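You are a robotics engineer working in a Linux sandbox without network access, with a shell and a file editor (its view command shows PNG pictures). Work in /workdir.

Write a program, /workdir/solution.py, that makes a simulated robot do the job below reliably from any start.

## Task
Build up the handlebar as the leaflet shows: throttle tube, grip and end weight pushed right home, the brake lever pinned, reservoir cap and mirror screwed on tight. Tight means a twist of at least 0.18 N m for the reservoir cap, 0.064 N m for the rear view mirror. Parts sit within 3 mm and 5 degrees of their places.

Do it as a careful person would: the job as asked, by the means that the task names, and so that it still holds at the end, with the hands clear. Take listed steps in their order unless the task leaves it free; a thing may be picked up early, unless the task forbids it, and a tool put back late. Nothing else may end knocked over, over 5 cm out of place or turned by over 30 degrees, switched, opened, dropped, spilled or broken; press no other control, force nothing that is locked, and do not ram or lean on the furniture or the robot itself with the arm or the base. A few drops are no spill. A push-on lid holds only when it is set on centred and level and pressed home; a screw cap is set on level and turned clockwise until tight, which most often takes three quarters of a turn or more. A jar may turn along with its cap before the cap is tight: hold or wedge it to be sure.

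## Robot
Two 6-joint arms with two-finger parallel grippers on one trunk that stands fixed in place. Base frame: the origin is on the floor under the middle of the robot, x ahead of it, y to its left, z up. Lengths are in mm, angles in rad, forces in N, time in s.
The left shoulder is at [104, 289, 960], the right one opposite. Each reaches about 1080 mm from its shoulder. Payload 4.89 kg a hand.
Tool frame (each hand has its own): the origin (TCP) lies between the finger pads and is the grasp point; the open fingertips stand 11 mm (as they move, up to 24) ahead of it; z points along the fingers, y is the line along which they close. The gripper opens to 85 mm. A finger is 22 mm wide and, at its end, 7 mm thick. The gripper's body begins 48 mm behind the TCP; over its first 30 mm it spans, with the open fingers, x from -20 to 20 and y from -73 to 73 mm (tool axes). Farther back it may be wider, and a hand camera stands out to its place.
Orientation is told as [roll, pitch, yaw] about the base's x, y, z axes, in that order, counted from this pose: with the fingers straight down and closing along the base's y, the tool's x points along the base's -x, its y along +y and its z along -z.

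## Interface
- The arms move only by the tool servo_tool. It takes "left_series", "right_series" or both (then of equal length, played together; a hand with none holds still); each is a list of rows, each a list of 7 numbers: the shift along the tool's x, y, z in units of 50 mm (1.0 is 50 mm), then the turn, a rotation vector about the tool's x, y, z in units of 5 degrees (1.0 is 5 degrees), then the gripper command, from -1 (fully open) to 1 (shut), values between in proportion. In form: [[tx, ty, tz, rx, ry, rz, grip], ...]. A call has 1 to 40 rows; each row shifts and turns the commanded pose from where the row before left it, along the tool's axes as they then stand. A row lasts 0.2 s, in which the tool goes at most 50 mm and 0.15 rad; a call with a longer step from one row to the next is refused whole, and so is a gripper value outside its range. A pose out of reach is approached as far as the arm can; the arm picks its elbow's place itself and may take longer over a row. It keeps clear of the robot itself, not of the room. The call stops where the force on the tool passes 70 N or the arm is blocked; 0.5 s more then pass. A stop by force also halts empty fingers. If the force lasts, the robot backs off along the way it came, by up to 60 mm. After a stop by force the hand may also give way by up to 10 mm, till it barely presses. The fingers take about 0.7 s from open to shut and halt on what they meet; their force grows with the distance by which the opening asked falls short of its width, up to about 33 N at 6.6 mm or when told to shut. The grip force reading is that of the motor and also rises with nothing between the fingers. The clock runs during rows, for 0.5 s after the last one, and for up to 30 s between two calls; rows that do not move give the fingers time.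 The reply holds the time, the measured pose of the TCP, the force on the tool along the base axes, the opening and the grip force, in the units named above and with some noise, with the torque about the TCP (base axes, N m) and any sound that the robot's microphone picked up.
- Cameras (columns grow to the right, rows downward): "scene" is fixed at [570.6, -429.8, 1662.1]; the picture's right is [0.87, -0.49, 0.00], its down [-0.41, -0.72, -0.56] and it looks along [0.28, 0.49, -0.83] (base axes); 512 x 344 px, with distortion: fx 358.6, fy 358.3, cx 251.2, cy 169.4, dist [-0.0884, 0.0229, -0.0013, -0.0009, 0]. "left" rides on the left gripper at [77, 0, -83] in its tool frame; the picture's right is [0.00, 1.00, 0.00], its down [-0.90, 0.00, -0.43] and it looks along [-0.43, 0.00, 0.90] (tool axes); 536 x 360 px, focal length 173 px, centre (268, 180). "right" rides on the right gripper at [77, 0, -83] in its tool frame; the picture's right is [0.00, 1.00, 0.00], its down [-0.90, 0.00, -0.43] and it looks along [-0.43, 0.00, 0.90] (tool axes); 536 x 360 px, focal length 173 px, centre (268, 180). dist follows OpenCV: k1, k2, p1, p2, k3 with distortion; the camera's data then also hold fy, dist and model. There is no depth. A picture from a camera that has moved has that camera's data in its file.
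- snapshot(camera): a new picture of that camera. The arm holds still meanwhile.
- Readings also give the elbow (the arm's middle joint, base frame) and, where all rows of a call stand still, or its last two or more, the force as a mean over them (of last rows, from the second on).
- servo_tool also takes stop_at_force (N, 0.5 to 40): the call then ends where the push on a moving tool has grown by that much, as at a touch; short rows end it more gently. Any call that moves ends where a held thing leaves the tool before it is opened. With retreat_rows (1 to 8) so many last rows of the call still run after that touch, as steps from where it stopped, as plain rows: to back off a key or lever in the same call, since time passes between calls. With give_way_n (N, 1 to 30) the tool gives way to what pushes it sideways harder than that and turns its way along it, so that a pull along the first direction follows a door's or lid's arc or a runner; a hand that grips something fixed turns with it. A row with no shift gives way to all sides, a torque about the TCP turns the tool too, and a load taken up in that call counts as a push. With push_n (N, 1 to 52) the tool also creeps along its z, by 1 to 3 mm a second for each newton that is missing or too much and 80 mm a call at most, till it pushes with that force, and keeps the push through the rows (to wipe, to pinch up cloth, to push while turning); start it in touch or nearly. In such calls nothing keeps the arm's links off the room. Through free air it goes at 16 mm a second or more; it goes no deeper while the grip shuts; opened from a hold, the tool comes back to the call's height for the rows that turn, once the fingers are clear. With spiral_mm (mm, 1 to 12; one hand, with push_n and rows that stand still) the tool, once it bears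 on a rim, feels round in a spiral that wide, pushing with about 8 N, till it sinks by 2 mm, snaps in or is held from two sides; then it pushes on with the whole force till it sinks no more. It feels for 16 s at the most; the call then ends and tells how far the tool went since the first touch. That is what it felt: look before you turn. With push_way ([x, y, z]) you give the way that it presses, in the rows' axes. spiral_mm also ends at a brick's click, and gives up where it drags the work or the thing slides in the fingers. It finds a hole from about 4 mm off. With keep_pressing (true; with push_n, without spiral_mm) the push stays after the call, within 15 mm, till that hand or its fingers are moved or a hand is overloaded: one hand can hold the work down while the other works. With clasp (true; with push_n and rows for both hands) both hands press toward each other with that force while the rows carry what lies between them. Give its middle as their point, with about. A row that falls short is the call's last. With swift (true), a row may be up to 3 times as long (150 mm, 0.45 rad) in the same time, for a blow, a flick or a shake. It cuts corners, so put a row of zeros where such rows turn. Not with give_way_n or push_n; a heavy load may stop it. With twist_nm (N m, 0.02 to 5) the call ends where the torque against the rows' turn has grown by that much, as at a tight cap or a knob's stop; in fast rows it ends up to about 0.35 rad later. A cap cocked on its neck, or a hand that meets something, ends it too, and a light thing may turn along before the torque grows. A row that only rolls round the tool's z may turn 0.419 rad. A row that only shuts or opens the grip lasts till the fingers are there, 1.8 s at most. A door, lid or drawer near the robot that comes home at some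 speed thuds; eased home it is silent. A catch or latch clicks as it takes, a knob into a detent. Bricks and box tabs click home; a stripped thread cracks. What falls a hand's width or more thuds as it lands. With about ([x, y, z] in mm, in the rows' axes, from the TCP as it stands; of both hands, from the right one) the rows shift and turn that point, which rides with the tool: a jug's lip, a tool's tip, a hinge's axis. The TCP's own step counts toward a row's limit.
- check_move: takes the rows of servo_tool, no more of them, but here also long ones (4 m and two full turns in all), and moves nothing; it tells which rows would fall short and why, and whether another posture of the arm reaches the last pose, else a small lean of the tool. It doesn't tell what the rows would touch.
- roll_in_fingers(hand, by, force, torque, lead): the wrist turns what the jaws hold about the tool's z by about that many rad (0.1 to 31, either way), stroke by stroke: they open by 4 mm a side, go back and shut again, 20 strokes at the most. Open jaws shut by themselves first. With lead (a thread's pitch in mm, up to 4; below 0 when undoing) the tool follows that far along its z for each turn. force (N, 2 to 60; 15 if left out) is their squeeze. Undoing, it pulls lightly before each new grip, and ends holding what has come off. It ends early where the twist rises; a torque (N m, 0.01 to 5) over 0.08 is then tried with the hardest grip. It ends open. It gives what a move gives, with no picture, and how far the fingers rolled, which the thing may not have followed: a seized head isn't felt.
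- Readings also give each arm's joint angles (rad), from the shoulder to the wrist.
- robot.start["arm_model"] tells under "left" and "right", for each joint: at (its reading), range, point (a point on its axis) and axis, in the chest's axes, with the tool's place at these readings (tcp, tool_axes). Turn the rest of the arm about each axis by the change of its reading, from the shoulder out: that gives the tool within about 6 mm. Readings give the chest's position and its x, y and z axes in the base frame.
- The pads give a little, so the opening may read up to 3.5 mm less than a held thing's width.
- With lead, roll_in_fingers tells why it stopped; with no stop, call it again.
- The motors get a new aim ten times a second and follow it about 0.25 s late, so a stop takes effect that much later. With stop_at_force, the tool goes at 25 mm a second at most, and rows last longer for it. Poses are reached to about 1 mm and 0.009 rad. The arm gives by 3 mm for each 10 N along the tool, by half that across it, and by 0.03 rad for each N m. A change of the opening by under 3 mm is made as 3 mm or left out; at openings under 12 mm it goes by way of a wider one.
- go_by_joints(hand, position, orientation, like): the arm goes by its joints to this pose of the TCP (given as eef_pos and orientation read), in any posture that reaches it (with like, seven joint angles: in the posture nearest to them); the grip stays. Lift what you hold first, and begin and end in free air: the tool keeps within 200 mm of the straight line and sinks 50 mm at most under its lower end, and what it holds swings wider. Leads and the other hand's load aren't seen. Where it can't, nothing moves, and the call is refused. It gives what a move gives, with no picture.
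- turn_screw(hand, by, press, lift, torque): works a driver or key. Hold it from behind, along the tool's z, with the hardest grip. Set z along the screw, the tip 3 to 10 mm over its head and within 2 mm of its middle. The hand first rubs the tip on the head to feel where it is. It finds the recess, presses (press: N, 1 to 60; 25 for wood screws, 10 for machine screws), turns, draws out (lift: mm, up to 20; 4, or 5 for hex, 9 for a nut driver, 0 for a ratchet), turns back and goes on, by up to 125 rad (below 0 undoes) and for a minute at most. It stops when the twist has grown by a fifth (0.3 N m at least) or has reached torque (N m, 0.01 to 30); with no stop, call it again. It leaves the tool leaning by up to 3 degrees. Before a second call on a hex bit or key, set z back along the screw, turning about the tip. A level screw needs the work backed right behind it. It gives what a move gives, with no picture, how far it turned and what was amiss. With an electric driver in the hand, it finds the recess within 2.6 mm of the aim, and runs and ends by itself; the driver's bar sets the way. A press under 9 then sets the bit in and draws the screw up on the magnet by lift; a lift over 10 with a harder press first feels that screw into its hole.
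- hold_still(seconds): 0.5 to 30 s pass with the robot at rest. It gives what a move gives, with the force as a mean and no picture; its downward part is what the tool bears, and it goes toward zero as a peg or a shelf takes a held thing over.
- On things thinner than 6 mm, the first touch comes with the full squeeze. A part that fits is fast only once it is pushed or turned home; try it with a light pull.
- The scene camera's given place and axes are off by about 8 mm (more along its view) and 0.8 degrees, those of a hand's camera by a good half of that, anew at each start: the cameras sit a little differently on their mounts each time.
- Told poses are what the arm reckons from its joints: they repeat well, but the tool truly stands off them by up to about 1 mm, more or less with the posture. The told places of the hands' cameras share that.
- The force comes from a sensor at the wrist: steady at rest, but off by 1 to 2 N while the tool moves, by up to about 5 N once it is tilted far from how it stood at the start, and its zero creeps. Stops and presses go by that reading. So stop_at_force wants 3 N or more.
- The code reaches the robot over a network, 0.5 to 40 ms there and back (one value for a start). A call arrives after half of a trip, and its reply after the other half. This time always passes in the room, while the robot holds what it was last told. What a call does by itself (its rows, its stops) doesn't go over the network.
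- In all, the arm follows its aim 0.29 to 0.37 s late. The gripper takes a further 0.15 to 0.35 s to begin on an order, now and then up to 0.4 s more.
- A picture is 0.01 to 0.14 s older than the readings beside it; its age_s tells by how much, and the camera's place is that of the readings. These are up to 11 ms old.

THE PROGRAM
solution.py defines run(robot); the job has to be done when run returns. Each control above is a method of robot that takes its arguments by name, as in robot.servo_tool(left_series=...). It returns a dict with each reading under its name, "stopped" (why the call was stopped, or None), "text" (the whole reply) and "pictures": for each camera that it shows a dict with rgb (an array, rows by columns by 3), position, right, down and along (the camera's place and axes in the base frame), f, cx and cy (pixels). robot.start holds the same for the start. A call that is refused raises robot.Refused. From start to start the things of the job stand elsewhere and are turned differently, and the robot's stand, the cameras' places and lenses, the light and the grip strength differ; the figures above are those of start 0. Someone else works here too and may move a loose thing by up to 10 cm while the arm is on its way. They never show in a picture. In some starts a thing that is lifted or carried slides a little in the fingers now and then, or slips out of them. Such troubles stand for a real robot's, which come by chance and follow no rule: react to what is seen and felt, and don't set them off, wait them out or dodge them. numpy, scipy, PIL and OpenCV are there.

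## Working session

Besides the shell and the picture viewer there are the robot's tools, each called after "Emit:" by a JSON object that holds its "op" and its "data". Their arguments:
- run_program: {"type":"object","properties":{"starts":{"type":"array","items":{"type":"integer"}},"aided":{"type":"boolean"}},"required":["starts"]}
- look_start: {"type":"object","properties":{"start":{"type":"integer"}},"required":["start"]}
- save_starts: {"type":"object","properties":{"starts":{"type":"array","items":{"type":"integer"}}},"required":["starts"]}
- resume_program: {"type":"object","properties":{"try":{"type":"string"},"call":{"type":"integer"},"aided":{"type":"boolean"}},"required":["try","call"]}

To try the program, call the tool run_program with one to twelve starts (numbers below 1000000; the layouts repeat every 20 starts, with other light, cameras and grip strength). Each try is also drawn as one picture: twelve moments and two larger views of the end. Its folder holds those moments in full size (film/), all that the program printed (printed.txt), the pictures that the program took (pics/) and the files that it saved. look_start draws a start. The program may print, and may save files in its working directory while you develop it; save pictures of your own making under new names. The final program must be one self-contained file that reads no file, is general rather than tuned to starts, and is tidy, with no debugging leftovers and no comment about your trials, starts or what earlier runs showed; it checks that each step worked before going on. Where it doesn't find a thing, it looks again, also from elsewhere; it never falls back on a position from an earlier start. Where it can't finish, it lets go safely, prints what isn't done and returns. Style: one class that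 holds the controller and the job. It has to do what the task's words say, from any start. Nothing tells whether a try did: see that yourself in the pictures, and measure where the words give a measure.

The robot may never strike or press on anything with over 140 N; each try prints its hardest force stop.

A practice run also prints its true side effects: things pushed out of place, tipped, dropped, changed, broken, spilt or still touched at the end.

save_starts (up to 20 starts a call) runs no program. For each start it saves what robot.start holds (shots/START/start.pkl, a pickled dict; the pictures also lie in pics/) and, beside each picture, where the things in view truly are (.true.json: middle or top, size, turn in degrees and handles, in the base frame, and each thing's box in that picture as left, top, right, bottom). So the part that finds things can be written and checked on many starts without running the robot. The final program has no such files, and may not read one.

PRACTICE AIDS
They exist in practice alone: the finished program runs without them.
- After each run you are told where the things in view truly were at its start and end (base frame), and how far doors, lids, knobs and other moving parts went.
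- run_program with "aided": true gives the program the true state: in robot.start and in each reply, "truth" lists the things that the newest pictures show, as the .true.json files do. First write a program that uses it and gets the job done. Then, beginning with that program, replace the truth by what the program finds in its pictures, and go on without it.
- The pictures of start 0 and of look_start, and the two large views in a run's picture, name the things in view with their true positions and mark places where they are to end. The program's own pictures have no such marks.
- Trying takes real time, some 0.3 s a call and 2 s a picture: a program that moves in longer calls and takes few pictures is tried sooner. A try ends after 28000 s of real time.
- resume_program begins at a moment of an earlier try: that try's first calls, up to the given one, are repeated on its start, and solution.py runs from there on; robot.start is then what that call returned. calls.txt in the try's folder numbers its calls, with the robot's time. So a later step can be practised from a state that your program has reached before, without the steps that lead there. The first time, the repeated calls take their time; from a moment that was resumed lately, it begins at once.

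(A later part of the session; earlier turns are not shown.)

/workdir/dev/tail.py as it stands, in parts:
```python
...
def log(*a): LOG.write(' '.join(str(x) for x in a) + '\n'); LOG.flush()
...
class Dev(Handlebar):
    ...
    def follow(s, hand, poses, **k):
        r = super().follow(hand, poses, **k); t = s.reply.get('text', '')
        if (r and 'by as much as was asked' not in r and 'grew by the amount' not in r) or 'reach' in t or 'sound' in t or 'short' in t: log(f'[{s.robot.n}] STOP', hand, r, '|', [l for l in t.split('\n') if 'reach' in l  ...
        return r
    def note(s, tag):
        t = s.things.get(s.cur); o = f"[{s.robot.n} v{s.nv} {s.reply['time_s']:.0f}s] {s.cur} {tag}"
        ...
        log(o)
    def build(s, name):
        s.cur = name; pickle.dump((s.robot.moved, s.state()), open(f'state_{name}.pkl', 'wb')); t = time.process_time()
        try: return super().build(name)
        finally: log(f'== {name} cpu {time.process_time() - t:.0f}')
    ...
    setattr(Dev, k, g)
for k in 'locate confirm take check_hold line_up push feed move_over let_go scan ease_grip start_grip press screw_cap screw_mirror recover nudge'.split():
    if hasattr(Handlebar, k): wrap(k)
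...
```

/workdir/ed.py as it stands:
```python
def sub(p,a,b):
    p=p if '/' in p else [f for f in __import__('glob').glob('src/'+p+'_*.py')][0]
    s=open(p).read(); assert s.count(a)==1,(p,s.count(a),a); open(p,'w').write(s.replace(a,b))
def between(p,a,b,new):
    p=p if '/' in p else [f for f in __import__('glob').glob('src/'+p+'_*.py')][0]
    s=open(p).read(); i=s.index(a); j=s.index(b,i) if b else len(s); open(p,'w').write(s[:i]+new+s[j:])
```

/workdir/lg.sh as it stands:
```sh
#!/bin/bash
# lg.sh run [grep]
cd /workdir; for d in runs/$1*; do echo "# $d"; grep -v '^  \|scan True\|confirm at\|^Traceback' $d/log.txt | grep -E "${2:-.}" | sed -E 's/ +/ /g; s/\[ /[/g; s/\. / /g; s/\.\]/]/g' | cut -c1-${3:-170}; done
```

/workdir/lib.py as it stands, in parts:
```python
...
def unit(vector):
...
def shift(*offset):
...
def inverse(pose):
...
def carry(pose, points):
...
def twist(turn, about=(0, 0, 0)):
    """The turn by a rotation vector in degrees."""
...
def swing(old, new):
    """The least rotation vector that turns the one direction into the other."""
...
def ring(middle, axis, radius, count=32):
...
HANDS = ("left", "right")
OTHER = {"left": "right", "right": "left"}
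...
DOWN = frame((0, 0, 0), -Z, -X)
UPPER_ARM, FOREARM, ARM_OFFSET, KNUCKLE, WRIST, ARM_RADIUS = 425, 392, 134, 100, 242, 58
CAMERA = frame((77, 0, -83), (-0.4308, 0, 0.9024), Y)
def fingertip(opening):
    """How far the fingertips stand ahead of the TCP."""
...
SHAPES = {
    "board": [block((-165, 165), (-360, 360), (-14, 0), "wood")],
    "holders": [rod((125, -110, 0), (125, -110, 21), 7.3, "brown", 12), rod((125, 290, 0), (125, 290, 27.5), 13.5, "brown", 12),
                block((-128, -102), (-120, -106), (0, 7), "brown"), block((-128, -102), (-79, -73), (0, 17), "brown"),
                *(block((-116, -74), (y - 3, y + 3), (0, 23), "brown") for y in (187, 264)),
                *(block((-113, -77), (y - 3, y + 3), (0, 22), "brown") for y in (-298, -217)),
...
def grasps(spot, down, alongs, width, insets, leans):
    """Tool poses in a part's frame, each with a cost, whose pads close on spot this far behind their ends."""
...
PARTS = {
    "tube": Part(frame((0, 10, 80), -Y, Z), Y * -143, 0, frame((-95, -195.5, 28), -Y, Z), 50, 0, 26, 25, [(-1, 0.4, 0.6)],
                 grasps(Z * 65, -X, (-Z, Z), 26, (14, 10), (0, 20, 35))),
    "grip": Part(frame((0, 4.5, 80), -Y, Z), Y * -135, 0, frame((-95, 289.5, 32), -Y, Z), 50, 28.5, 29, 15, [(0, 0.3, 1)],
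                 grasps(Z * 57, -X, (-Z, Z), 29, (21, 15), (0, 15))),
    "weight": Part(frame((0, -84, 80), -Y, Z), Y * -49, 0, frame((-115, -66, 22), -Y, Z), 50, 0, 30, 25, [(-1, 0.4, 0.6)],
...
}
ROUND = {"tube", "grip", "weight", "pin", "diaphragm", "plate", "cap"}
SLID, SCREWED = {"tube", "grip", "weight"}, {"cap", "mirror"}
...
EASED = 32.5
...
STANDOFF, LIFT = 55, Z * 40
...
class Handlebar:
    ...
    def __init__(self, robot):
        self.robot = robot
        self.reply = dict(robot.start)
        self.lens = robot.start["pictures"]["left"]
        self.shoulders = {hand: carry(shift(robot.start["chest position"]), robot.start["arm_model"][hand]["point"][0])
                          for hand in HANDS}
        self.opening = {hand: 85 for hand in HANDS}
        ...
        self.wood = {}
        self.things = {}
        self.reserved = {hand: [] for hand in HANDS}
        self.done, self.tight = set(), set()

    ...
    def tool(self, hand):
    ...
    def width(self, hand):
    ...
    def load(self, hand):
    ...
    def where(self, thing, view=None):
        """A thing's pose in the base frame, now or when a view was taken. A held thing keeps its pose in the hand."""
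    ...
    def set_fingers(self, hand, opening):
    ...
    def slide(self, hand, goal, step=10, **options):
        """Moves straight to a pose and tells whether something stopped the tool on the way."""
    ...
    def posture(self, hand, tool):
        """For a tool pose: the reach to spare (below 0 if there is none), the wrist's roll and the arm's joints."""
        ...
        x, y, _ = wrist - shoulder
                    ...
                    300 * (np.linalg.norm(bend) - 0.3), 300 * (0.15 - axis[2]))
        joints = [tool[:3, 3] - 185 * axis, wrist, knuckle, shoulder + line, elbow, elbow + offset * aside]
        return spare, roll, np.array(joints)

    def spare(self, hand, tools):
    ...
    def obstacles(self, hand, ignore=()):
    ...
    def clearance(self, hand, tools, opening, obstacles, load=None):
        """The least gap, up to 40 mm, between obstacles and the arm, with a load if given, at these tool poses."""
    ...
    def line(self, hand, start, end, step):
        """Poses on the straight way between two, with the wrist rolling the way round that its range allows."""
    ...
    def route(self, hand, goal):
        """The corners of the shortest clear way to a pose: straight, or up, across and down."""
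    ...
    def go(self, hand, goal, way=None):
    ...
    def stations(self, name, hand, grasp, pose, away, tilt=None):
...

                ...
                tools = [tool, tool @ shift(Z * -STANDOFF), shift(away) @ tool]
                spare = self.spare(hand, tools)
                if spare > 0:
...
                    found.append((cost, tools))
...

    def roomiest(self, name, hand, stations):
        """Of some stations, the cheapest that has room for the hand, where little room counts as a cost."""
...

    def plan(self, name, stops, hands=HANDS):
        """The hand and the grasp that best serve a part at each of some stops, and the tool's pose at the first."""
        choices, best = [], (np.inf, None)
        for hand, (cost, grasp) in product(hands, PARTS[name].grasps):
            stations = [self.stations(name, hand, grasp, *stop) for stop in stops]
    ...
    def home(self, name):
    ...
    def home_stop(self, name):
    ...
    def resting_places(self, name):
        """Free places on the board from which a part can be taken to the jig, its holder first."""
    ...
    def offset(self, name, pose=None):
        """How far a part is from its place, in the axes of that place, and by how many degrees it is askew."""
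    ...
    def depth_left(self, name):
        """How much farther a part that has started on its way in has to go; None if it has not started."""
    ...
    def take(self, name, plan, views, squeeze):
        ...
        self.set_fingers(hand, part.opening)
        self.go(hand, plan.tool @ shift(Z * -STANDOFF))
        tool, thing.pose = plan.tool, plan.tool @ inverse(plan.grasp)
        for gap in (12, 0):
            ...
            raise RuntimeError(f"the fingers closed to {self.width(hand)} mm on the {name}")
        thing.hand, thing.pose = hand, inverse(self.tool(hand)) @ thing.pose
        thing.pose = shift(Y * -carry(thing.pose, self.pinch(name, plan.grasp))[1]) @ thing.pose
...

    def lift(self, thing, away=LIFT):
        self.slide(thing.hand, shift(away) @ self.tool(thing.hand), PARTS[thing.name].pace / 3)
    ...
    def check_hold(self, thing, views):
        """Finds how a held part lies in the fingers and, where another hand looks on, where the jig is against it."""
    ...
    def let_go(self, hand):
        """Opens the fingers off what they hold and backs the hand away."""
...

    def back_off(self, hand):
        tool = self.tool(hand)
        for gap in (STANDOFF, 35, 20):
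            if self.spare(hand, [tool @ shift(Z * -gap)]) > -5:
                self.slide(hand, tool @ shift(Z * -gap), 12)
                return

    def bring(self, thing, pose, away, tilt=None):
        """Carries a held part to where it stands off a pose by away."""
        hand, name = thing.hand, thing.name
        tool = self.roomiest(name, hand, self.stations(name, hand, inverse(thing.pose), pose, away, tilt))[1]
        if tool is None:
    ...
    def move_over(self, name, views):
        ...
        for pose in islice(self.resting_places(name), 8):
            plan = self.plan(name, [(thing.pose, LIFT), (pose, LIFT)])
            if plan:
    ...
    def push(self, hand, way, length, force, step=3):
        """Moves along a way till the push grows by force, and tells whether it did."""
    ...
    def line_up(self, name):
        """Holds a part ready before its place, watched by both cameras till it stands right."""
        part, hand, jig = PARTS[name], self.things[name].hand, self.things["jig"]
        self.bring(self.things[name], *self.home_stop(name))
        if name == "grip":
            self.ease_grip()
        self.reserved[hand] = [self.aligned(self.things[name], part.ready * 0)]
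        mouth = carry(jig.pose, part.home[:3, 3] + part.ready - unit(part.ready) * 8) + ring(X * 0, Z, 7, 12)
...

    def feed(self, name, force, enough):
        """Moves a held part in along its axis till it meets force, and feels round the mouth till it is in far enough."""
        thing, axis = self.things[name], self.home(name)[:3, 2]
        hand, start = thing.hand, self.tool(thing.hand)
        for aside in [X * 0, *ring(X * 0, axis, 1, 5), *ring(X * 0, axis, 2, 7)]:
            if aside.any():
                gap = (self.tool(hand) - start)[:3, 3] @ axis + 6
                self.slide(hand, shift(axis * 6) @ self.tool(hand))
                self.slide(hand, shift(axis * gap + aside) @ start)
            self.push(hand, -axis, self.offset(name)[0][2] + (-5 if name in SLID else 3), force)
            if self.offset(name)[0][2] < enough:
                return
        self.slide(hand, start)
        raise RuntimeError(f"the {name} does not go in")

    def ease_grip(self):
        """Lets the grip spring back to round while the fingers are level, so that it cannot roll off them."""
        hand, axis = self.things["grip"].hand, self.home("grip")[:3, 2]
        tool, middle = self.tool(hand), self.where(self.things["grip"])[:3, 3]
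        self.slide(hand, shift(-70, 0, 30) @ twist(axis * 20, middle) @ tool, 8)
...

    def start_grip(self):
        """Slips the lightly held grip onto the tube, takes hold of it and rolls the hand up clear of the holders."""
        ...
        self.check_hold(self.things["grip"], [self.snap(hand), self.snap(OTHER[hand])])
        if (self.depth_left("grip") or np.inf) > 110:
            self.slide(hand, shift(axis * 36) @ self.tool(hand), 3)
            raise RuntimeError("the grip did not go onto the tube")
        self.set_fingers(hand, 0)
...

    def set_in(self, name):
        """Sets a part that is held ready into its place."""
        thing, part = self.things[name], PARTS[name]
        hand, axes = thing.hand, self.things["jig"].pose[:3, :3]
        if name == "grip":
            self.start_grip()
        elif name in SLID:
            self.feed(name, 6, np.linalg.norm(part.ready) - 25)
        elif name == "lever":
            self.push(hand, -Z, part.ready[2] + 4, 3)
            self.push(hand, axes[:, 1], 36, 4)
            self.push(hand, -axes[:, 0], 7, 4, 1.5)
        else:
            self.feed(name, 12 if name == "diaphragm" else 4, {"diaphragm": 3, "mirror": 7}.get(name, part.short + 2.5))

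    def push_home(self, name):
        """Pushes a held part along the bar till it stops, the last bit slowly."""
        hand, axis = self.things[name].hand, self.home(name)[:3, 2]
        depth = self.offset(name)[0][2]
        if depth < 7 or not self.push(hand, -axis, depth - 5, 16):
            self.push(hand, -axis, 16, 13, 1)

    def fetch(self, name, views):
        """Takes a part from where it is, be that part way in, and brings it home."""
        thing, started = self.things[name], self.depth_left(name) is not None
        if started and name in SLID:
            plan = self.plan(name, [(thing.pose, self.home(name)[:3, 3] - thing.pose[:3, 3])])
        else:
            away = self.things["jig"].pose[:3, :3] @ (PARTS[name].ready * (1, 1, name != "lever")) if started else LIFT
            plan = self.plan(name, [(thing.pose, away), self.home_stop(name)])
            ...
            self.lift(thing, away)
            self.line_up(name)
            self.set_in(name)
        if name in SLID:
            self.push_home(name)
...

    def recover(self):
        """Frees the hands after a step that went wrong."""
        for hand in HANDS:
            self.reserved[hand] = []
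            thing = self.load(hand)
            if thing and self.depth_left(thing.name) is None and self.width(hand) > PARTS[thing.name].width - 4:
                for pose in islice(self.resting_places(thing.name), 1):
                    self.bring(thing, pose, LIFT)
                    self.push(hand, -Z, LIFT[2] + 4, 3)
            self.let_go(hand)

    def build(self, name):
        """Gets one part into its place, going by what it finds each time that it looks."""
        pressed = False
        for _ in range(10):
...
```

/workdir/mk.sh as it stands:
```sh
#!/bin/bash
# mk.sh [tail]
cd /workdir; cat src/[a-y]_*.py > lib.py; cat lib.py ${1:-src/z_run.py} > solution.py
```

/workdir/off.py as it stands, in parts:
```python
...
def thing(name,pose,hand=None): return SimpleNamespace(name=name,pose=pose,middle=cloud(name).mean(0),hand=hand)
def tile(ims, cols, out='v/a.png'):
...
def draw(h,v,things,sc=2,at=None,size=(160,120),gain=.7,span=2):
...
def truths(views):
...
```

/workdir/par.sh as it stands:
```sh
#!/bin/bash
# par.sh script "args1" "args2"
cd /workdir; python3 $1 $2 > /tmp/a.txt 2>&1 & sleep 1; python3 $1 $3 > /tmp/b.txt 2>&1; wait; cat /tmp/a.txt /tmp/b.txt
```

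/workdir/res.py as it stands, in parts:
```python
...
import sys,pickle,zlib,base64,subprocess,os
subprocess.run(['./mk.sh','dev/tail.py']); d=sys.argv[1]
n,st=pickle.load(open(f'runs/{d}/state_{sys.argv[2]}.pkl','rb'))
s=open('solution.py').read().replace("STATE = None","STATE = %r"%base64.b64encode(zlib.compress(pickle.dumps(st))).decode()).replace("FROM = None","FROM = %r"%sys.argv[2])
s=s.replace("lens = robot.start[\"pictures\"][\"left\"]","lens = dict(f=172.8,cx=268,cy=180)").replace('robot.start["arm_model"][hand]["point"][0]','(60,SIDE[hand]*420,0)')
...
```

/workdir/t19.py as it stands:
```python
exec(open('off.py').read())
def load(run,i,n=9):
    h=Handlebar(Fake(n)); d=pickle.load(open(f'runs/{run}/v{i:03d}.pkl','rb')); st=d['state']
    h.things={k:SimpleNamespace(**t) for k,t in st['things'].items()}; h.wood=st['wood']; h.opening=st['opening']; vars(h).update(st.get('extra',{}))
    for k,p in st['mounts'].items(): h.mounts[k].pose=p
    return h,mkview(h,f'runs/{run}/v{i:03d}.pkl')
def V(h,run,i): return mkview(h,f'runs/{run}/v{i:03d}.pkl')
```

View /workdir/runs/034_start9/film.png

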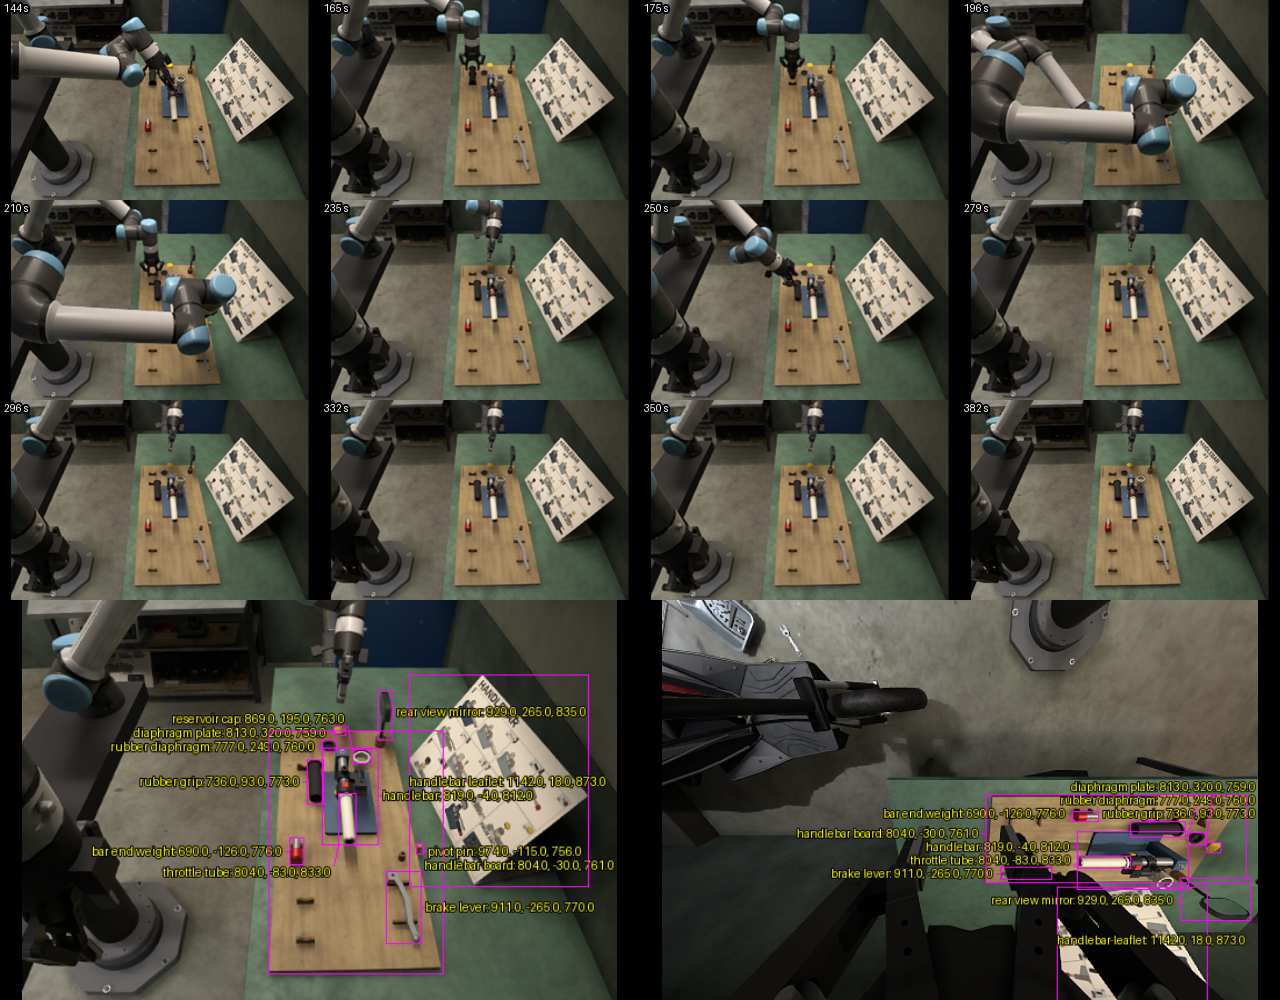

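```bash
cd /workdir; python3 - <<'E'
from ed import *
sub('d','''        joints = [tool[:3, 3] - 185 * axis, wrist, knuckle, shoulder + line, elbow, elbow + offset * aside]''',
'''        joints = [tool[:3, 3] - 185 * axis, wrist - 15 * axis, knuckle - 10 * unit(bend),
                  shoulder + line - 0.15 * offset * aside, elbow, elbow + offset * aside]''')
sub('b','425, 392, 134, 100, 242, 58','425, 392, 134, 100, 242, 60')
sub('c','Y * -135, 0, frame','Y * -135, 85, frame')
between('g','''        tool, middle = self.tool(hand), self.where(self.things["grip"])''','    def start_grip','''        tool = self.tool(hand)
        self.go(hand, shift(Z * 110) @ twist(axis * 20, tool[:3, 3]) @ tool)
        self.set_fingers(hand, EASED)
        self.follow(hand, [self.tool(hand)] * 10)
        self.go(hand, tool)

''')
sub('g','''            if thing and self.depth_left(thing.name) is None and self.width(hand) > PARTS[thing.name].width - 4:
''','''            if thing and self.depth_left(thing.name) is None and self.width(hand) > PARTS[thing.name].width - 4:
                self.set_fingers(hand, PARTS[thing.name].squeeze)
''')
sub('c','''ROUND = {"tube"''','''# Grasps that serve only to get a part back to its holder.
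MAKESHIFT = {"grip": grasps(Z * 57, -X, (-Z, Z), 29, (8,), (0, 20)),
             "mirror": [grasp for side in (-X, X) for grasp in grasps(Z * 70, side, (Z, -Z), 8, (4,), (30, 45))]}
ROUND = {"tube"''')
sub('f','def plan(self, name, stops, hands=HANDS):','def plan(self, name, stops, more_grasps=()):')
sub('f','product(hands, PARTS[name].grasps)','product(HANDS, [*PARTS[name].grasps, *more_grasps])')
sub('g','[(thing.pose, LIFT), (pose, LIFT)])','[(thing.pose, LIFT), (pose, LIFT)], MAKESHIFT.get(name, ()))')
sub('dev/tail.py',"'reach' in t or 'sound' in t or 'short' in t:","'reach' in t or 'sound' in t or 'short' in t or 'leant' in t:")
sub('dev/tail.py',"if 'reach' in l or","if 'leant' in l or 'reach' in l or")
E
timeout 500 ./par.sh t17.py "9 2" "0 17"; python3 res.py 031_start9 grip
```

```text
9 tube r0 | grip l0 | weig r0 | leve r0 | pin r20 | diap l0 | plat l0 | cap l0 | mirr l10
2 tube r0 | grip r0 | weig r0 | leve r0 | pin r20 | diap r0 3s | plat l12 | cap l12 | mirr l20
0 tube r0 | grip l0 | weig l0 | leve RELAY r0 | pin r35 | diap l0 3s | plat l0 | cap l0 | mirr l0
17 tube l0 | grip l0 | weig l0 | leve l30 | pin RELAY r38 5s | diap l0 4s | plat l0 | cap l0 | mirr l0
79 runs/031_start9/calls.txt
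own call 58
```

Emit:
{"op": "resume_program", "data": {"try": "031_start9", "call": 58, "aided": true}}

```text
start 9: the program ran to its end; ended at 669 s after 245 calls; force stops 0; side effects: none; picture: runs/035_start9/film.png
truly, at the start (base frame, mm): throttle tube middle [709.0, -288.0, 782.0], turned -39.0 degrees; rubber grip middle [709.0, 200.0, 786.0], turned -119.0 degrees; bar end weight middle [689.0, -126.0, 776.0], turned -93.0 degrees; brake lever middle [911.0, -265.0, 770.0], turned -90.0 degrees; pivot pin middle [974.0, -115.0, 756.0], turned -118.0 degrees; rubber diaphragm middle [777.0, 249.0, 760.0], turned -164.0 degrees; diaphragm plate middle [813.0, 320.0, 759.0], turned 178.0 degrees; reservoir cap middle [869.0, 195.0, 763.0], turned -90.0 degrees; rear view mirror middle [929.0, 265.0, 835.0], turned -90.0 degrees
truly, at the end (base frame, mm): rubber grip middle [804.0, -85.0, 833.0], turned 0.0 degrees; bar end weight middle [804.0, -144.0, 833.0], turned 42.0 degrees; brake lever middle [853.0, -73.0, 797.0], turned -91.0 degrees; pivot pin middle [974.0, -115.0, 756.0], turned -118.0 degrees; rubber diaphragm middle [777.0, 249.0, 760.0], turned -164.0 degrees; diaphragm plate middle [813.0, 320.0, 759.0], turned 178.0 degrees; reservoir cap middle [869.0, 195.0, 763.0], turned -90.0 degrees; rear view mirror middle [929.0, 265.0, 835.0], turned -90.0 degrees; handlebar middle [819.0, -4.0, 812.0], turned -90.0 degrees; handlebar board middle [804.0, -30.0, 761.0], turned -90.0 degrees; handlebar leaflet middle [1142.0, 18.0, 873.0], turned -79.0 degrees
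Trying anew: the grip cannot be set in as it lies in the fingers.
Trying anew: the lever cannot be set in as it lies in the fingers.
Trying anew: the lever cannot be set in as it lies in the fingers.
Trying anew: no hand can take the lever as it lies.
Trying anew: no hand can take the lever as it lies.
Trying anew: no hand can take the lever as it lies.
Trying anew: no hand can take the lever as it lies.
Trying anew: no hand can take the lever as it lies.
Trying anew: no hand can take the lever as it lies.
Trying anew: no hand can take the lever as it lies.
CRASH                               ~~~~~^^^^^^
  File "solution.py", line 1338, in build
    try: return super().build(name)
                ~~~~~~~~~~~~~^^^^^^
  File "solution.py", line 1283, in build
    raise RuntimeError(f"the {name} is not in its place")
RuntimeError: the lever is not in its place
```

```bash
cd /workdir; ./lg.sh 035 | head -62
```

```text
# runs/035_start9
[5 v2 157s] grip locate at [-95.3 230.3 32.1] tilt 90 s.66/128,.71/119 ERR [-0.1 0 -0.2] tilt 90
[13 v5 171s] grip take at [-94.4 230.1 32.3] tilt 90 s.67/130,.69/121,.72/156,.67/177,.61/173 l w28.3 F[0.4 0.4 1.6]
[15 v6 174s] grip check_hold at [-95.7 230 72.1] tilt 89 s.69/122 l w28.8 F[0.2 0 -1.1] ERR [1.5 -0.2 1.8] tilt 90
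[15 v6 174s] grip line_up FAILED the grip cannot be set in as it lies in the fingers at [-95.7 230 72.1] tilt 89 s.69/122 l w28.8 F[0.2 0 -1.1] ERR [1.5 -0.2 1.8] tilt 90
[18 v6 181s] grip push True at [-95.7 230 32.7] tilt 90 s.69/122 l w28.8 F[0.3 0 -0.5]
[20 v6 184s] grip let_go at [-95.7 230 32.7] tilt 90 s.69/122
[21 v6 186s] grip let_go at [-95.7 230 32.7] tilt 90 s.69/122
[21 v6 186s] grip recover at [-95.7 230 32.7] tilt 90 s.69/122
[26 v8 195s] grip locate at [-95.3 230.4 32.2] tilt 90 s.66/129,.72/123 ERR [-0.1 0.1 -0.2] tilt 90
[34 v11 208s] grip take at [-95.9 230 32.5] tilt 90 s.65/131,.69/123,.72/154,.67/175,.64/174 l w28.8 F[0.4 -0.1 1.1]
[36 v12 211s] grip check_hold at [-95.3 230.1 69.2] tilt 89 s.68/127 l w28.8 F[0 -0.1 -0.7] ERR [-0 -0.1 1.9] tilt 90
[42 v12 231s] grip ease_grip off [-0.1 0.1 133.8] 0.4 s.68/127 l w33.1 F[1.3 -0.8 0 ]
[45 v14 236s] grip check_hold off [0.9 -2.3 134 ] 1.8 s.46/132,.72/92 l w33.1 F[1.7 -0.8 -0.1] ERR [-1.8 -1.2 -0 ] tilt 91
[49 v16 239s] grip check_hold off [-0.5 0.9 135.5] 0.5 s.42/131,.58/108 l w33.1 F[1.5 -0.6 0.1] ERR [-1.8 0 0.7] tilt 89
[50 v16 242s] grip line_up off [-0.3 0.3 134.6] 0.2 s.42/131,.58/108 l w33.1 F[1.2 -0.7 -0.1]
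[53 v18 247s] grip check_hold off [-0.1 -0.5 102 ] 3.4 s.38/113,.72/127 l w34.5 F[1.6 -1 0.2] ERR [-1.7 -0.1 0.2] tilt 90
[55 v18 251s] grip start_grip off [-0.1 -0 101.4] 3.7 s.38/113,.72/127 l w34.5 F[1.2 -0.3 0 ]
[56 v18 259s] grip push False off [0.7 1.2 8.7] 2.9 s.38/113,.72/127 l w34.5 F[-3.2 -4.6 3.3]
[57 v18 262s] grip push True off [0.4 0.9 3.1] 2.8 s.38/113,.72/127 l w34.5 F[-0.4 -1.6 2 ]
[59 v18 265s] grip let_go off [0.4 0.9 3.1] 2.8 s.38/113,.72/127
[64 v20 275s] grip locate off [-1.4 -0 1.2] 0.5 s.75/134,.74/100 ERR [1 -0.4 -0.2] tilt 90
== grip cpu 12
[68 v22 283s] weight locate at [-114.6 -96.6 22 ] tilt 90 s.73/86,.82/72 ERR [0.6 -0.9 -0.3] tilt 90
[76 v25 298s] weight take off [-58.2 114.6 -16.8] 0.5 s.73/85,.78/74,.82/94,.80/117,.81/125 r w29.7 F[-0.2 0.2 0.5]
[78 v26 300s] weight check_hold off [-16.6 116.3 -18.2] 0.6 s.72/111 r w29.7 F[0.1 0.3 -1.3] ERR [-0.4 0.3 1.5] tilt 90
[82 v28 307s] weight check_hold off [-1.8 -0.5 50.1] 0.9 s.73/107,.55/46 r w29.7 F[-0.3 -0.2 -0.9] ERR [0.4 -1.1 -0.1] tilt 90
[83 v28 309s] weight line_up off [0.8 -0.5 48.9] 0.3 s.73/107,.55/46 r w29.7 F[-0.1 0.2 -0.7]
[84 v28 313s] weight push False off [0.5 -0.5 5.6] 0.2 s.73/107,.55/46 r w29.7 F[-0.6 -0.9 -2.7]
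[84 v28 313s] weight feed off [0.5 -0.5 5.6] 0.2 s.73/107,.55/46 r w29.7 F[-0.6 -0.9 -2.7]
[85 v28 316s] weight push True off [0.4 -0.6 0.8] 0.2 s.73/107,.55/46 r w29.7 F[-0.1 -2.2 -0.4]
[87 v28 320s] weight let_go off [0.4 -0.6 0.8] 0.2 s.73/107,.55/46
[92 v30 330s] weight locate off [1 -0.1 1 ] 2.8 s.83/53,.83/56 ERR [0.9 -0.3 -0.1] tilt 92
== weight cpu 6
[96 v32 338s] lever locate at [106.8 -235 16.5] tilt 0 s.66/151,.60/151 ERR [0.1 -0.3 0.2] tilt 0
[104 v35 353s] lever take at [107.1 -236.6 16.4] tilt 0 s.63/149,.61/147,.69/150,.62/166,.61/180 r w10.8 F[0.3 -0.2 0.3]
[106 v36 355s] lever check_hold at [107.5 -235.1 57.5] tilt 4 s.58/126 r w10.8 F[0.3 -0.1 -1.1] ERR [0.8 -0.3 2.1] tilt 0
[106 v36 355s] lever line_up FAILED the lever cannot be set in as it lies in the fingers at [107.5 -235.1 57.5] tilt 4 s.58/126 r w10.8 F[0.3 -0.1 -1.1] ERR [0.8 -0.3 2.1
[107 v36 357s] lever let_go at [107.4 -235.1 57.3] tilt 4 s.58/126 r w10.8 F[0.2 -0.1 -0.6]
[110 v36 363s] lever push True at [107.1 -235.2 22.3] tilt 0 s.58/126 r w10.8 F[0.3 -0.3 0.7]
[112 v36 366s] lever let_go at [107.1 -235.2 22.3] tilt 0 s.58/126
[112 v36 366s] lever recover at [107.1 -235.2 22.3] tilt 0 s.58/126
[117 v38 375s] lever locate at [106.4 -235.8 16.9] tilt 0 s.67/142,.62/149 ERR [-0.4 -0 0.6] tilt 0
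[125 v41 390s] lever take at [107 -237.5 16.4] tilt 0 s.61/144,.61/150,.68/155,.60/165,.60/180 r w10.8 F[-0.1 0.3 0.2]
[127 v42 392s] lever check_hold at [107.3 -236 57.8] tilt 3 s.58/127 r w10.8 F[0.2 0.1 -0.4] ERR [0.6 -0.3 1.5] tilt 0
[127 v42 392s] lever line_up FAILED the lever cannot be set in as it lies in the fingers at [107.3 -236 57.8] tilt 3 s.58/127 r w10.8 F[0.2 0.1 -0.4] ERR [0.6 -0.3 1.5] t
[128 v42 394s] lever let_go at [107.4 -236 57.8] tilt 3 s.58/127 r w10.8 F[0.4 -0.1 -0.4]
[131 v42 400s] lever push True at [107.7 -235.2 21.6] tilt 0 s.58/127 r w10.8 F[0.3 0.1 1.2]
[133 v42 403s] lever let_go at [107.7 -235.2 21.6] tilt 0 s.58/127
[133 v42 403s] lever recover at [107.7 -235.2 21.6] tilt 0 s.58/127
[138 v44 412s] lever locate at [106.6 -235.1 17.4] tilt 1 s.66/147,.61/150 ERR [-0.2 -0.4 1.1] tilt 0
[146 v47 427s] lever take at [109.2 -235.8 17.6] tilt 9 s.60/145,.57/147,.76/147,.69/169,.69/170 r w10.8 F[0.2 -0.4 1 ]
[148 v48 429s] lever check_hold at [108.5 -235.4 57.9] tilt 10 s.60/122 r w10.8 F[0.1 -0.1 -0.2] ERR [0.7 -0.7 2.6] tilt 0
[152 v50 437s] lever check_hold off [2.4 -27.6 14.1] 1.0 s.65/127,.41/58 r w10.8 F[-0.1 0 -0.5] ERR [-0.9 1.1 4.1] tilt 10
[153 v50 438s] lever line_up off [2.2 -30.1 12.1] 0.2 s.65/127,.41/58 r w10.8 F[0.1 -0.5 -0.7]
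[154 v50 440s] lever push True off [2.4 -30 8.4] 0.1 s.65/127,.41/58 r w10.8 F[0.5 -0.5 0.7]
[155 v50 442s] lever push True off [2.5 -21.3 8.2] 0.1 s.65/127,.41/58 r w10.8 F[0.3 -1.4 -1 ]
[156 v50 443s] lever push False off [-4.5 -21.3 8.1] 0.1 s.65/127,.41/58 r w10.8 F[0.5 -0.8 0.1]
[158 v50 447s] lever let_go off [-4.5 -21.3 8.1] 0.1 s.65/127,.41/58
[168 v54 475s] lever locate at [237.2 116.4 -15.4] tilt 49 s.40/124,.49/147 ERR [188.5 159.1 -58.7] tilt 29
[168 v54 475s] lever move_over FAILED no hand can take the lever as it lies at [237.2 116.4 -15.4] tilt 49 s.40/124,.49/147 ERR [188.5 159.1 -58.7] tilt 29
[169 v54 483s] lever let_go at [237.2 116.4 -15.4] tilt 49 s.40/124,.49/147
```

```bash
cd /workdir; python3 - <<'E'
from ed import *
between('f','    def roomiest(','    def plan(','''    def roomiest(self, name, hand, stations, least=0.6):
        """Of some stations, the cheapest that leaves the arm the least gap, where little room counts as a cost."""
        part, best = PARTS[name], (np.inf, None)
        ground = [(self.things[floor].pose, SHAPES[floor]) for floor in ("board", "bench")]
        others = self.obstacles(hand, (name, "board", "bench", OTHER[hand]))
        for cost, (tool, backed, away) in stations:
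            if cost >= best[0]:
                break
            legs = [([tool, *self.line(hand, tool, backed, 12)], part.opening),
                    ([tool, *self.line(hand, tool, away, 25)], part.width)]
            below = min(self.clearance(hand, poses[:1], opening, ground) for poses, opening in legs)
            if below > least:
                gap = min(self.clearance(hand, poses, opening, others) for poses, opening in legs)
                cost += 8 * max(5 - gap, 0) + 2 * max(3 - below, 0)
                if gap > least and cost < best[0]:
                    best = (cost, tool)
        return best

''')
sub('g','pose, away, tilt))[1]','pose, away, tilt), -4)[1]')
between('g','''        thing.hand, thing.pose = hand, inverse''','    def lift(','''        held = inverse(self.tool(hand)) @ thing.pose
        pinch = carry(held @ plan.grasp, Z * (fingertip(part.width) - 5))
        squared = twist(swing((held @ plan.grasp)[:3, 1], Y), pinch) @ held
        thing.hand, thing.pose = hand, shift(Y * -pinch[1]) @ squared

''')
sub('g','''        self.bring(self.things[name], *self.home_stop(name))
        if name == "grip":
            self.ease_grip()
        self.reserved''','''        self.reserved''')
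between('g','    def feed(','    def ease_grip','''    def feed(self, name, force, enough):
        """Moves a held part in along its axis till it meets force, feeling round the mouth till it is in far enough."""
        thing, axis = self.things[name], self.home(name)[:3, 2]
        hand, start = thing.hand, self.tool(thing.hand)
        for aside in [X * 0, *ring(X * 0, axis, 1, 5)]:
            if aside.any():
                gap = (self.tool(hand) - start)[:3, 3] @ axis + 6
                self.slide(hand, shift(axis * 6) @ self.tool(hand))
                self.slide(hand, shift(axis * gap + aside) @ start)
            self.push(hand, -axis, self.offset(name)[0][2] + (-5 if name in SLID else 3), force)
            if self.offset(name)[0][2] < enough:
                return True
        return False

''')
between('g','''        if (self.depth_left("grip") or np.inf) > 110:''','    def push_home','''        if (self.depth_left("grip") or np.inf) > 110:
            return False
        self.set_fingers(hand, 0)
        self.slide(hand, twist(axis * -15, self.home("grip")[:3, 3]) @ self.tool(hand), 6)
        return True

    def seat_lever(self):
        """Lays the lever's eye on the lower jaw and moves it into the corner of the perch, where the holes meet."""
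        hand, axes = self.things["lever"].hand, self.things["jig"].pose[:3, :3]
        for axis, way, length, force, step in ((2, -1, 16, 3, 2), (1, 1, 36, 4, 2), (0, -1, 7, 4, 1.5)):
            self.push(hand, way * axes[:, axis], length, force, step)
            if abs(self.offset("lever")[0][axis]) > 2.5:
                self.slide(hand, shift(axes @ (1, -30 - self.offset("lever")[0][1], 0.5)) @ self.tool(hand), 4)
                return False
        return True

    def set_in(self, name):
        """Carries a held part to the jig and sets it in, lining it up anew if it does not go."""
        part, hand = PARTS[name], self.things[name].hand
        self.bring(self.things[name], *self.home_stop(name))
        if name == "grip":
            self.ease_grip()
        for _ in range(3):
            self.line_up(name)
            ready = self.tool(hand)
            if name in ("grip", "lever"):
                entered = self.start_grip() if name == "grip" else self.seat_lever()
            else:
                entered = self.feed(name, *ENTRY[name])
            if entered:
                return
            self.slide(hand, ready, 4)
        raise RuntimeError(f"the {name} does not go in")

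''')
sub('g','''            self.line_up(name)
            self.set_in(name)
''','''            self.set_in(name)
''')
sub('c','''# Grasps that serve only''','''# The push with which a part is fed in, and how far from home it must then be at the most.
ENTRY = {"tube": (6, 115), "weight": (6, 22), "pin": (4, 13.5), "diaphragm": (12, 3), "plate": (4, 8.5), "cap": (4, 7),
         "mirror": (4, 7)}
# Grasps that serve only''')
between('g','    def recover(','    def build(','''    def recover(self):
        """Frees the hands after a step that went wrong, laying down what they may still hold."""
        for hand in HANDS:
            self.reserved[hand] = []
            thing = self.load(hand)
            if thing and self.depth_left(thing.name) is None and self.width(hand) > PARTS[thing.name].width - 4:
                self.set_fingers(hand, PARTS[thing.name].squeeze)
                for pose in islice(self.resting_places(thing.name), 1):
                    self.bring(thing, pose, LIFT)
                    self.push(hand, -Z, LIFT[2] + 4, 3)
            if thing or self.clearance(hand, [self.tool(hand)], self.width(hand), self.obstacles(hand)) < 15:
                self.let_go(hand)

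''')
sub('dev/tail.py','ease_grip start_grip','ease_grip seat_lever start_grip')
E
timeout 200 python3 t18.py 9 lever | grep -v ^pick | grep right| head -12; python3 res.py 035_start9 lever; python3 show.py v/a.png 1 3 runs/035_start9/v0{49,50,51,52,53,54}.pkl
```

```text
home right 3 1 33 [ 0.  0. -1.] {}
home right 4 1 27 [-0.1  0.3 -1. ] {}
home right 5 1 26 [-0.1  0.5 -0.9] {}
home right 6 1 33 [-0.2  0.7 -0.7] {}
home right 10 1 34 [ 0.  0. -1.] {}
home right 11 1 29 [-0.1  0.3 -1. ] {}
home right 12 1 27 [-0.1  0.5 -0.9] {}
home right 13 1 33 [-0.2  0.7 -0.7] {}
home right 14 1 36 [-0.2  0.7 -0.7] {}
home right 15 1 27 [-0.1  0.5 -0.9] {}
home right 16 1 28 [-0.1  0.3 -1. ] {}
home right 17 1 32 [ 0.  0. -1.] {}
303 runs/035_start9/calls.txt
own call 91
```

View /workdir/v/a.png

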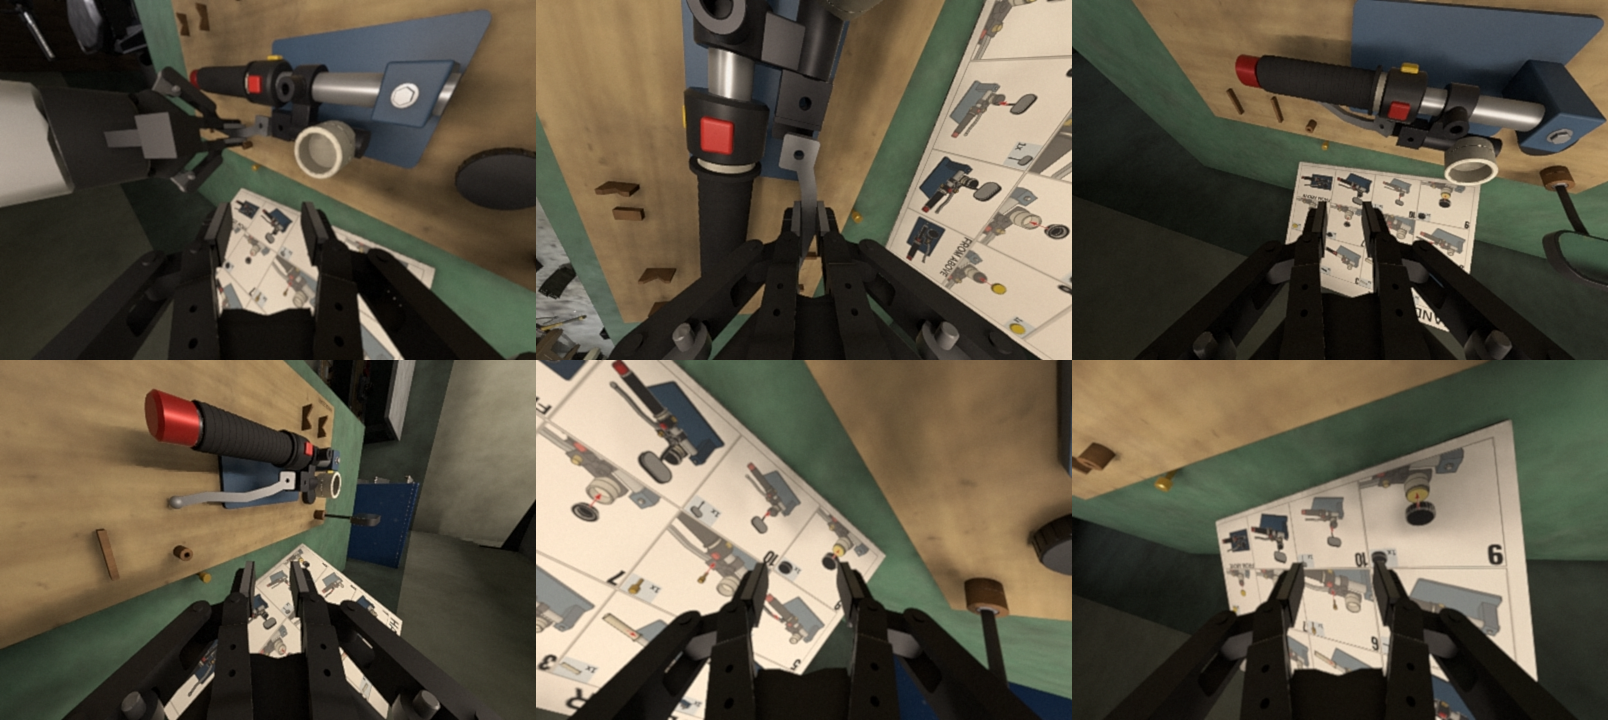

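Emit:
{"op": "resume_program", "data": {"try": "035_start9", "call": 149, "aided": true}}

```text
start 9: the program ran to its end; ended at 667 s after 190 calls; force stops 0; side effects: none; picture: runs/036_start9/film.png
truly, at the start (base frame, mm): throttle tube middle [709.0, -288.0, 782.0], turned -39.0 degrees; rubber grip middle [709.0, 200.0, 786.0], turned -119.0 degrees; bar end weight middle [689.0, -126.0, 776.0], turned -93.0 degrees; brake lever middle [911.0, -265.0, 770.0], turned -90.0 degrees; pivot pin middle [974.0, -115.0, 756.0], turned -118.0 degrees; rubber diaphragm middle [777.0, 249.0, 760.0], turned -164.0 degrees; diaphragm plate middle [813.0, 320.0, 759.0], turned 178.0 degrees; reservoir cap middle [869.0, 195.0, 763.0], turned -90.0 degrees; rear view mirror middle [929.0, 265.0, 835.0], turned -90.0 degrees
truly, at the end (base frame, mm): throttle tube middle [804.0, -82.0, 833.0], turned 174.0 degrees; rubber grip middle [804.0, -85.0, 833.0], turned 0.0 degrees; bar end weight middle [804.0, -144.0, 833.0], turned 79.0 degrees; brake lever middle [910.0, -266.0, 770.0], turned -90.0 degrees; pivot pin middle [974.0, -115.0, 756.0], turned -118.0 degrees; rubber diaphragm middle [777.0, 249.0, 760.0], turned -164.0 degrees; diaphragm plate middle [813.0, 320.0, 759.0], turned 178.0 degrees; reservoir cap middle [869.0, 195.0, 763.0], turned -90.0 degrees; rear view mirror middle [929.0, 265.0, 835.0], turned -90.0 degrees; handlebar board middle [804.0, -30.0, 761.0], turned -90.0 degrees; handlebar middle [819.0, -4.0, 812.0], turned -90.0 degrees; handlebar leaflet middle [1142.0, 18.0, 873.0], turned -79.0 degrees
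Trying anew: the lever cannot be set in as it lies in the fingers.
Trying anew: the lever cannot be set in as it lies in the fingers.
Trying anew: the lever cannot be set in as it lies in the fingers.
Trying anew: the lever cannot be set in as it lies in the fingers.
Trying anew: the lever cannot be set in as it lies in the fingers.
Trying anew: the lever cannot be set in as it lies in the fingers.
Trying anew: the lever cannot be set in as it lies in the fingers.
Trying anew: the lever cannot be set in as it lies in the fingers.
Trying anew: the lever cannot be set in as it lies in the fingers.
Trying anew: the lever cannot be set in as it lies in the fingers.
CRASH                               ~~~~~^^^^^^
  File "solution.py", line 1351, in build
    try: return super().build(name)
                ~~~~~~~~~~~~~^^^^^^
  File "solution.py", line 1296, in build
    raise RuntimeError(f"the {name} is not in its place")
RuntimeError: the lever is not in its place
```

```bash
cd /workdir; python3 - <<'E'
from ed import *
sub('f','''                spare = self.spare(hand, tools)
                if spare > 0:
                    cost = 0.6 * off + abs(self.posture(hand, tool)[1]) / 12 + max(30 - spare, 0)''','''                if self.spare(hand, tools[::2]) > 0:
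                    cost = 0.6 * off + abs(self.posture(hand, tool)[1]) / 12 + 2 * max(25 - self.spare(hand, tools), 0)''')
sub('g','''        self.go(hand, plan.tool @ shift(Z * -STANDOFF))
''','''        self.go(hand, self.backed(hand, plan.tool))
''')
between('g','    def back_off(','    def bring(','''    def backed(self, hand, tool):
        """A tool pose drawn back along the fingers, by STANDOFF where the arm reaches that."""
        poses = [tool @ shift(Z * -gap) for gap in (STANDOFF, 40, 25)]
        return next((pose for pose in poses if self.spare(hand, [pose]) > 0), poses[-1])

    def back_off(self, hand):
        self.slide(hand, self.backed(hand, self.tool(hand)), 12)

''')
E
python3 res.py 035_start9 lever
```

```text
303 runs/035_start9/calls.txt
own call 91
```

Emit:
{"op": "resume_program", "data": {"try": "035_start9", "call": 149, "aided": true}}

```text
start 9: the program ran to its end; ended at 362 s after 17 calls; force stops 0; side effects: bar lever is still touched; picture: runs/037_start9/film.png
truly, at the start (base frame, mm): throttle tube middle [709.0, -288.0, 782.0], turned -39.0 degrees; rubber grip middle [709.0, 200.0, 786.0], turned -119.0 degrees; bar end weight middle [689.0, -126.0, 776.0], turned -93.0 degrees; brake lever middle [911.0, -265.0, 770.0], turned -90.0 degrees; pivot pin middle [974.0, -115.0, 756.0], turned -118.0 degrees; rubber diaphragm middle [777.0, 249.0, 760.0], turned -164.0 degrees; diaphragm plate middle [813.0, 320.0, 759.0], turned 178.0 degrees; reservoir cap middle [869.0, 195.0, 763.0], turned -90.0 degrees; rear view mirror middle [929.0, 265.0, 835.0], turned -90.0 degrees
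truly, at the end (base frame, mm): throttle tube middle [804.0, -82.0, 833.0], turned 177.0 degrees; rubber grip middle [804.0, -85.0, 833.0], turned 0.0 degrees; bar end weight middle [804.0, -144.0, 834.0], turned 32.0 degrees; brake lever middle [910.0, -259.0, 805.0], turned -90.0 degrees; pivot pin middle [974.0, -115.0, 756.0], turned -118.0 degrees; rubber diaphragm middle [777.0, 249.0, 760.0], turned -164.0 degrees; diaphragm plate middle [813.0, 320.0, 759.0], turned 178.0 degrees; reservoir cap middle [869.0, 195.0, 763.0], turned -90.0 degrees; rear view mirror middle [929.0, 265.0, 835.0], turned -90.0 degrees; handlebar board middle [804.0, -30.0, 761.0], turned -90.0 degrees; handlebar middle [819.0, -4.0, 812.0], turned -90.0 degrees; handlebar leaflet middle [1142.0, 18.0, 873.0], turned -79.0 degrees
Trying anew: the right hand did not get where it was sent (None).
CRASH "solution.py", line 1065, in bring
    self.go(hand, shift(away) @ tool)
    ~~~~~~~^^^^^^^^^^^^^^^^^^^^^^^^^^
  File "solution.py", line 563, in go
    raise RuntimeError(f"the {hand} hand did not get where it was sent ({stopped})")
RuntimeError: the right hand did not get where it was sent (None)
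```

```bash
cd /workdir; ./lg.sh 037 | head -90
```

```text
# runs/037_start9
[4 v2 337s] lever locate at [106.4 -234.8 17.1] tilt 0 s.68/148,.60/151 ERR [-0.4 -0.1 0.8] tilt 0
[12 v5 352s] lever take at [106.9 -235.3 16.6] tilt 0 s.67/149,.59/148,.69/168,.67/162,.60/167 r w10.8 F[-0.5 1.7 1 ]
[14 v6 354s] lever check_hold at [107.2 -235.6 57.4] tilt 7 s.69/115 r w10.8 F[0.1 1.3 0 ] ERR [0.5 -0.9 1.1] tilt 0
[17 v6 362s] lever recover FAILED the right hand did not get where it was sent (None) at [106.1 -229.3 52.5] tilt 1 s.69/115 r w10.8 F[0.1 1 -0.1]
== lever cpu 6
RuntimeError: the right hand did not get where it was sent (None)
During handling of the above exception, another exception occurred:
RuntimeError: the right hand did not get where it was sent (None)
```

```bash
cd /workdir; tail -5 runs/037_start9/calls.txt; cat > t20.py <<'E'
exec(open('t19.py').read())
R='037_start9'; h,v=load(R,6); t=h.things['lever']; h.robot.r.update(v.d['reply']); print(t.pose, truths([v])['lever'])
h.check_hold(t,[v]); t=h.things['lever']; print(t.pose, np.linalg.det(t.pose))
tile([draw(h,v,[t],4,carry(h.where(t),t.middle),(160,240))],1)
go=h.go
def g(hand,goal): print(goal,h.posture(hand,goal)[:2]); w=h.route(hand,goal); print([x[:3,3] for x in w]); go(hand,goal); print(h.tool(hand))
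h.go=g; h.bring(t,*h.home_stop('lever'))
E
python3 t20.py
```

```text
162 354.4 s servo_tool
163 354.4 s snapshot
164 357.4 s servo_tool
165 358.6 s servo_tool
166 361.7 s servo_tool
[[-0.25  0.93  0.26 45.93]
 [ 0.97  0.26  0.   -6.14]
 [-0.07  0.25 -0.97 27.91]
 [ 0.    0.    0.    1.  ]] {'name': 'brake lever', 'centre': [911.0, -265.0, 810.0], 'size': [162.0, 46.0, 16.0], 'yaw': -89.0, 'tilt': 0, 'foot_top_z': [801.0, 818.0]}
[[-0.24  0.96  0.14 47.65]
 [ 0.97  0.24 -0.01 -6.54]
 [-0.05  0.14 -0.99 18.04]
 [ 0.    0.    0.    1.  ]] 1.0000000000000002
[[ -0.24   0.97  -0.05 864.78]
 [  0.96   0.24   0.14 -55.39]
 [  0.14  -0.01  -0.99 857.18]
 [  0.     0.     0.     1.  ]] (np.float64(27.70659154845282), np.float64(89.20159202103405))
[array([ 917.8, -243.3,  824.7]), array([864.78, -55.39, 857.18])]
[[ -0.24   0.97  -0.05 864.78]
 [  0.96   0.24   0.14 -55.39]
 [  0.14  -0.01  -0.99 857.18]
 [  0.     0.     0.     1.  ]]
```

View /workdir/v/a.png

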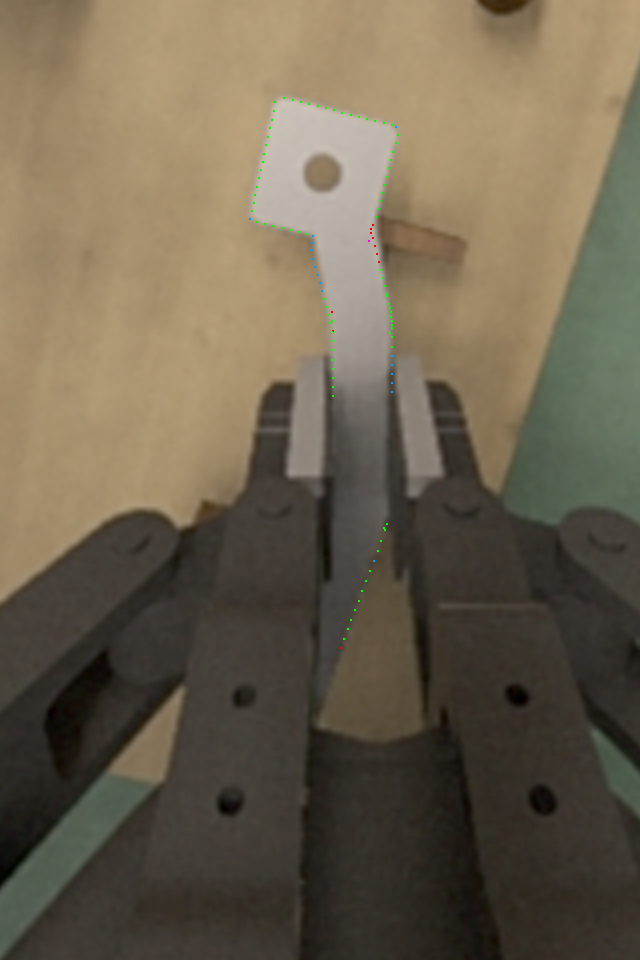

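```bash
cd /workdir; python3 - <<'E'
from ed import *
sub('dev/tail.py','''        return r
    def note''','''        e = (s.tool(hand) - poses[-1])[:3, 3]
        if not r and np.linalg.norm(e) > 3 and 'stop_at_force' not in k: log(f'[{s.robot.n}] MISS', hand, e, len(poses), repr(t[:900]))
        return r
    def note''')
E
python3 res.py 035_start9 lever
```

```text
303 runs/035_start9/calls.txt
own call 91
```

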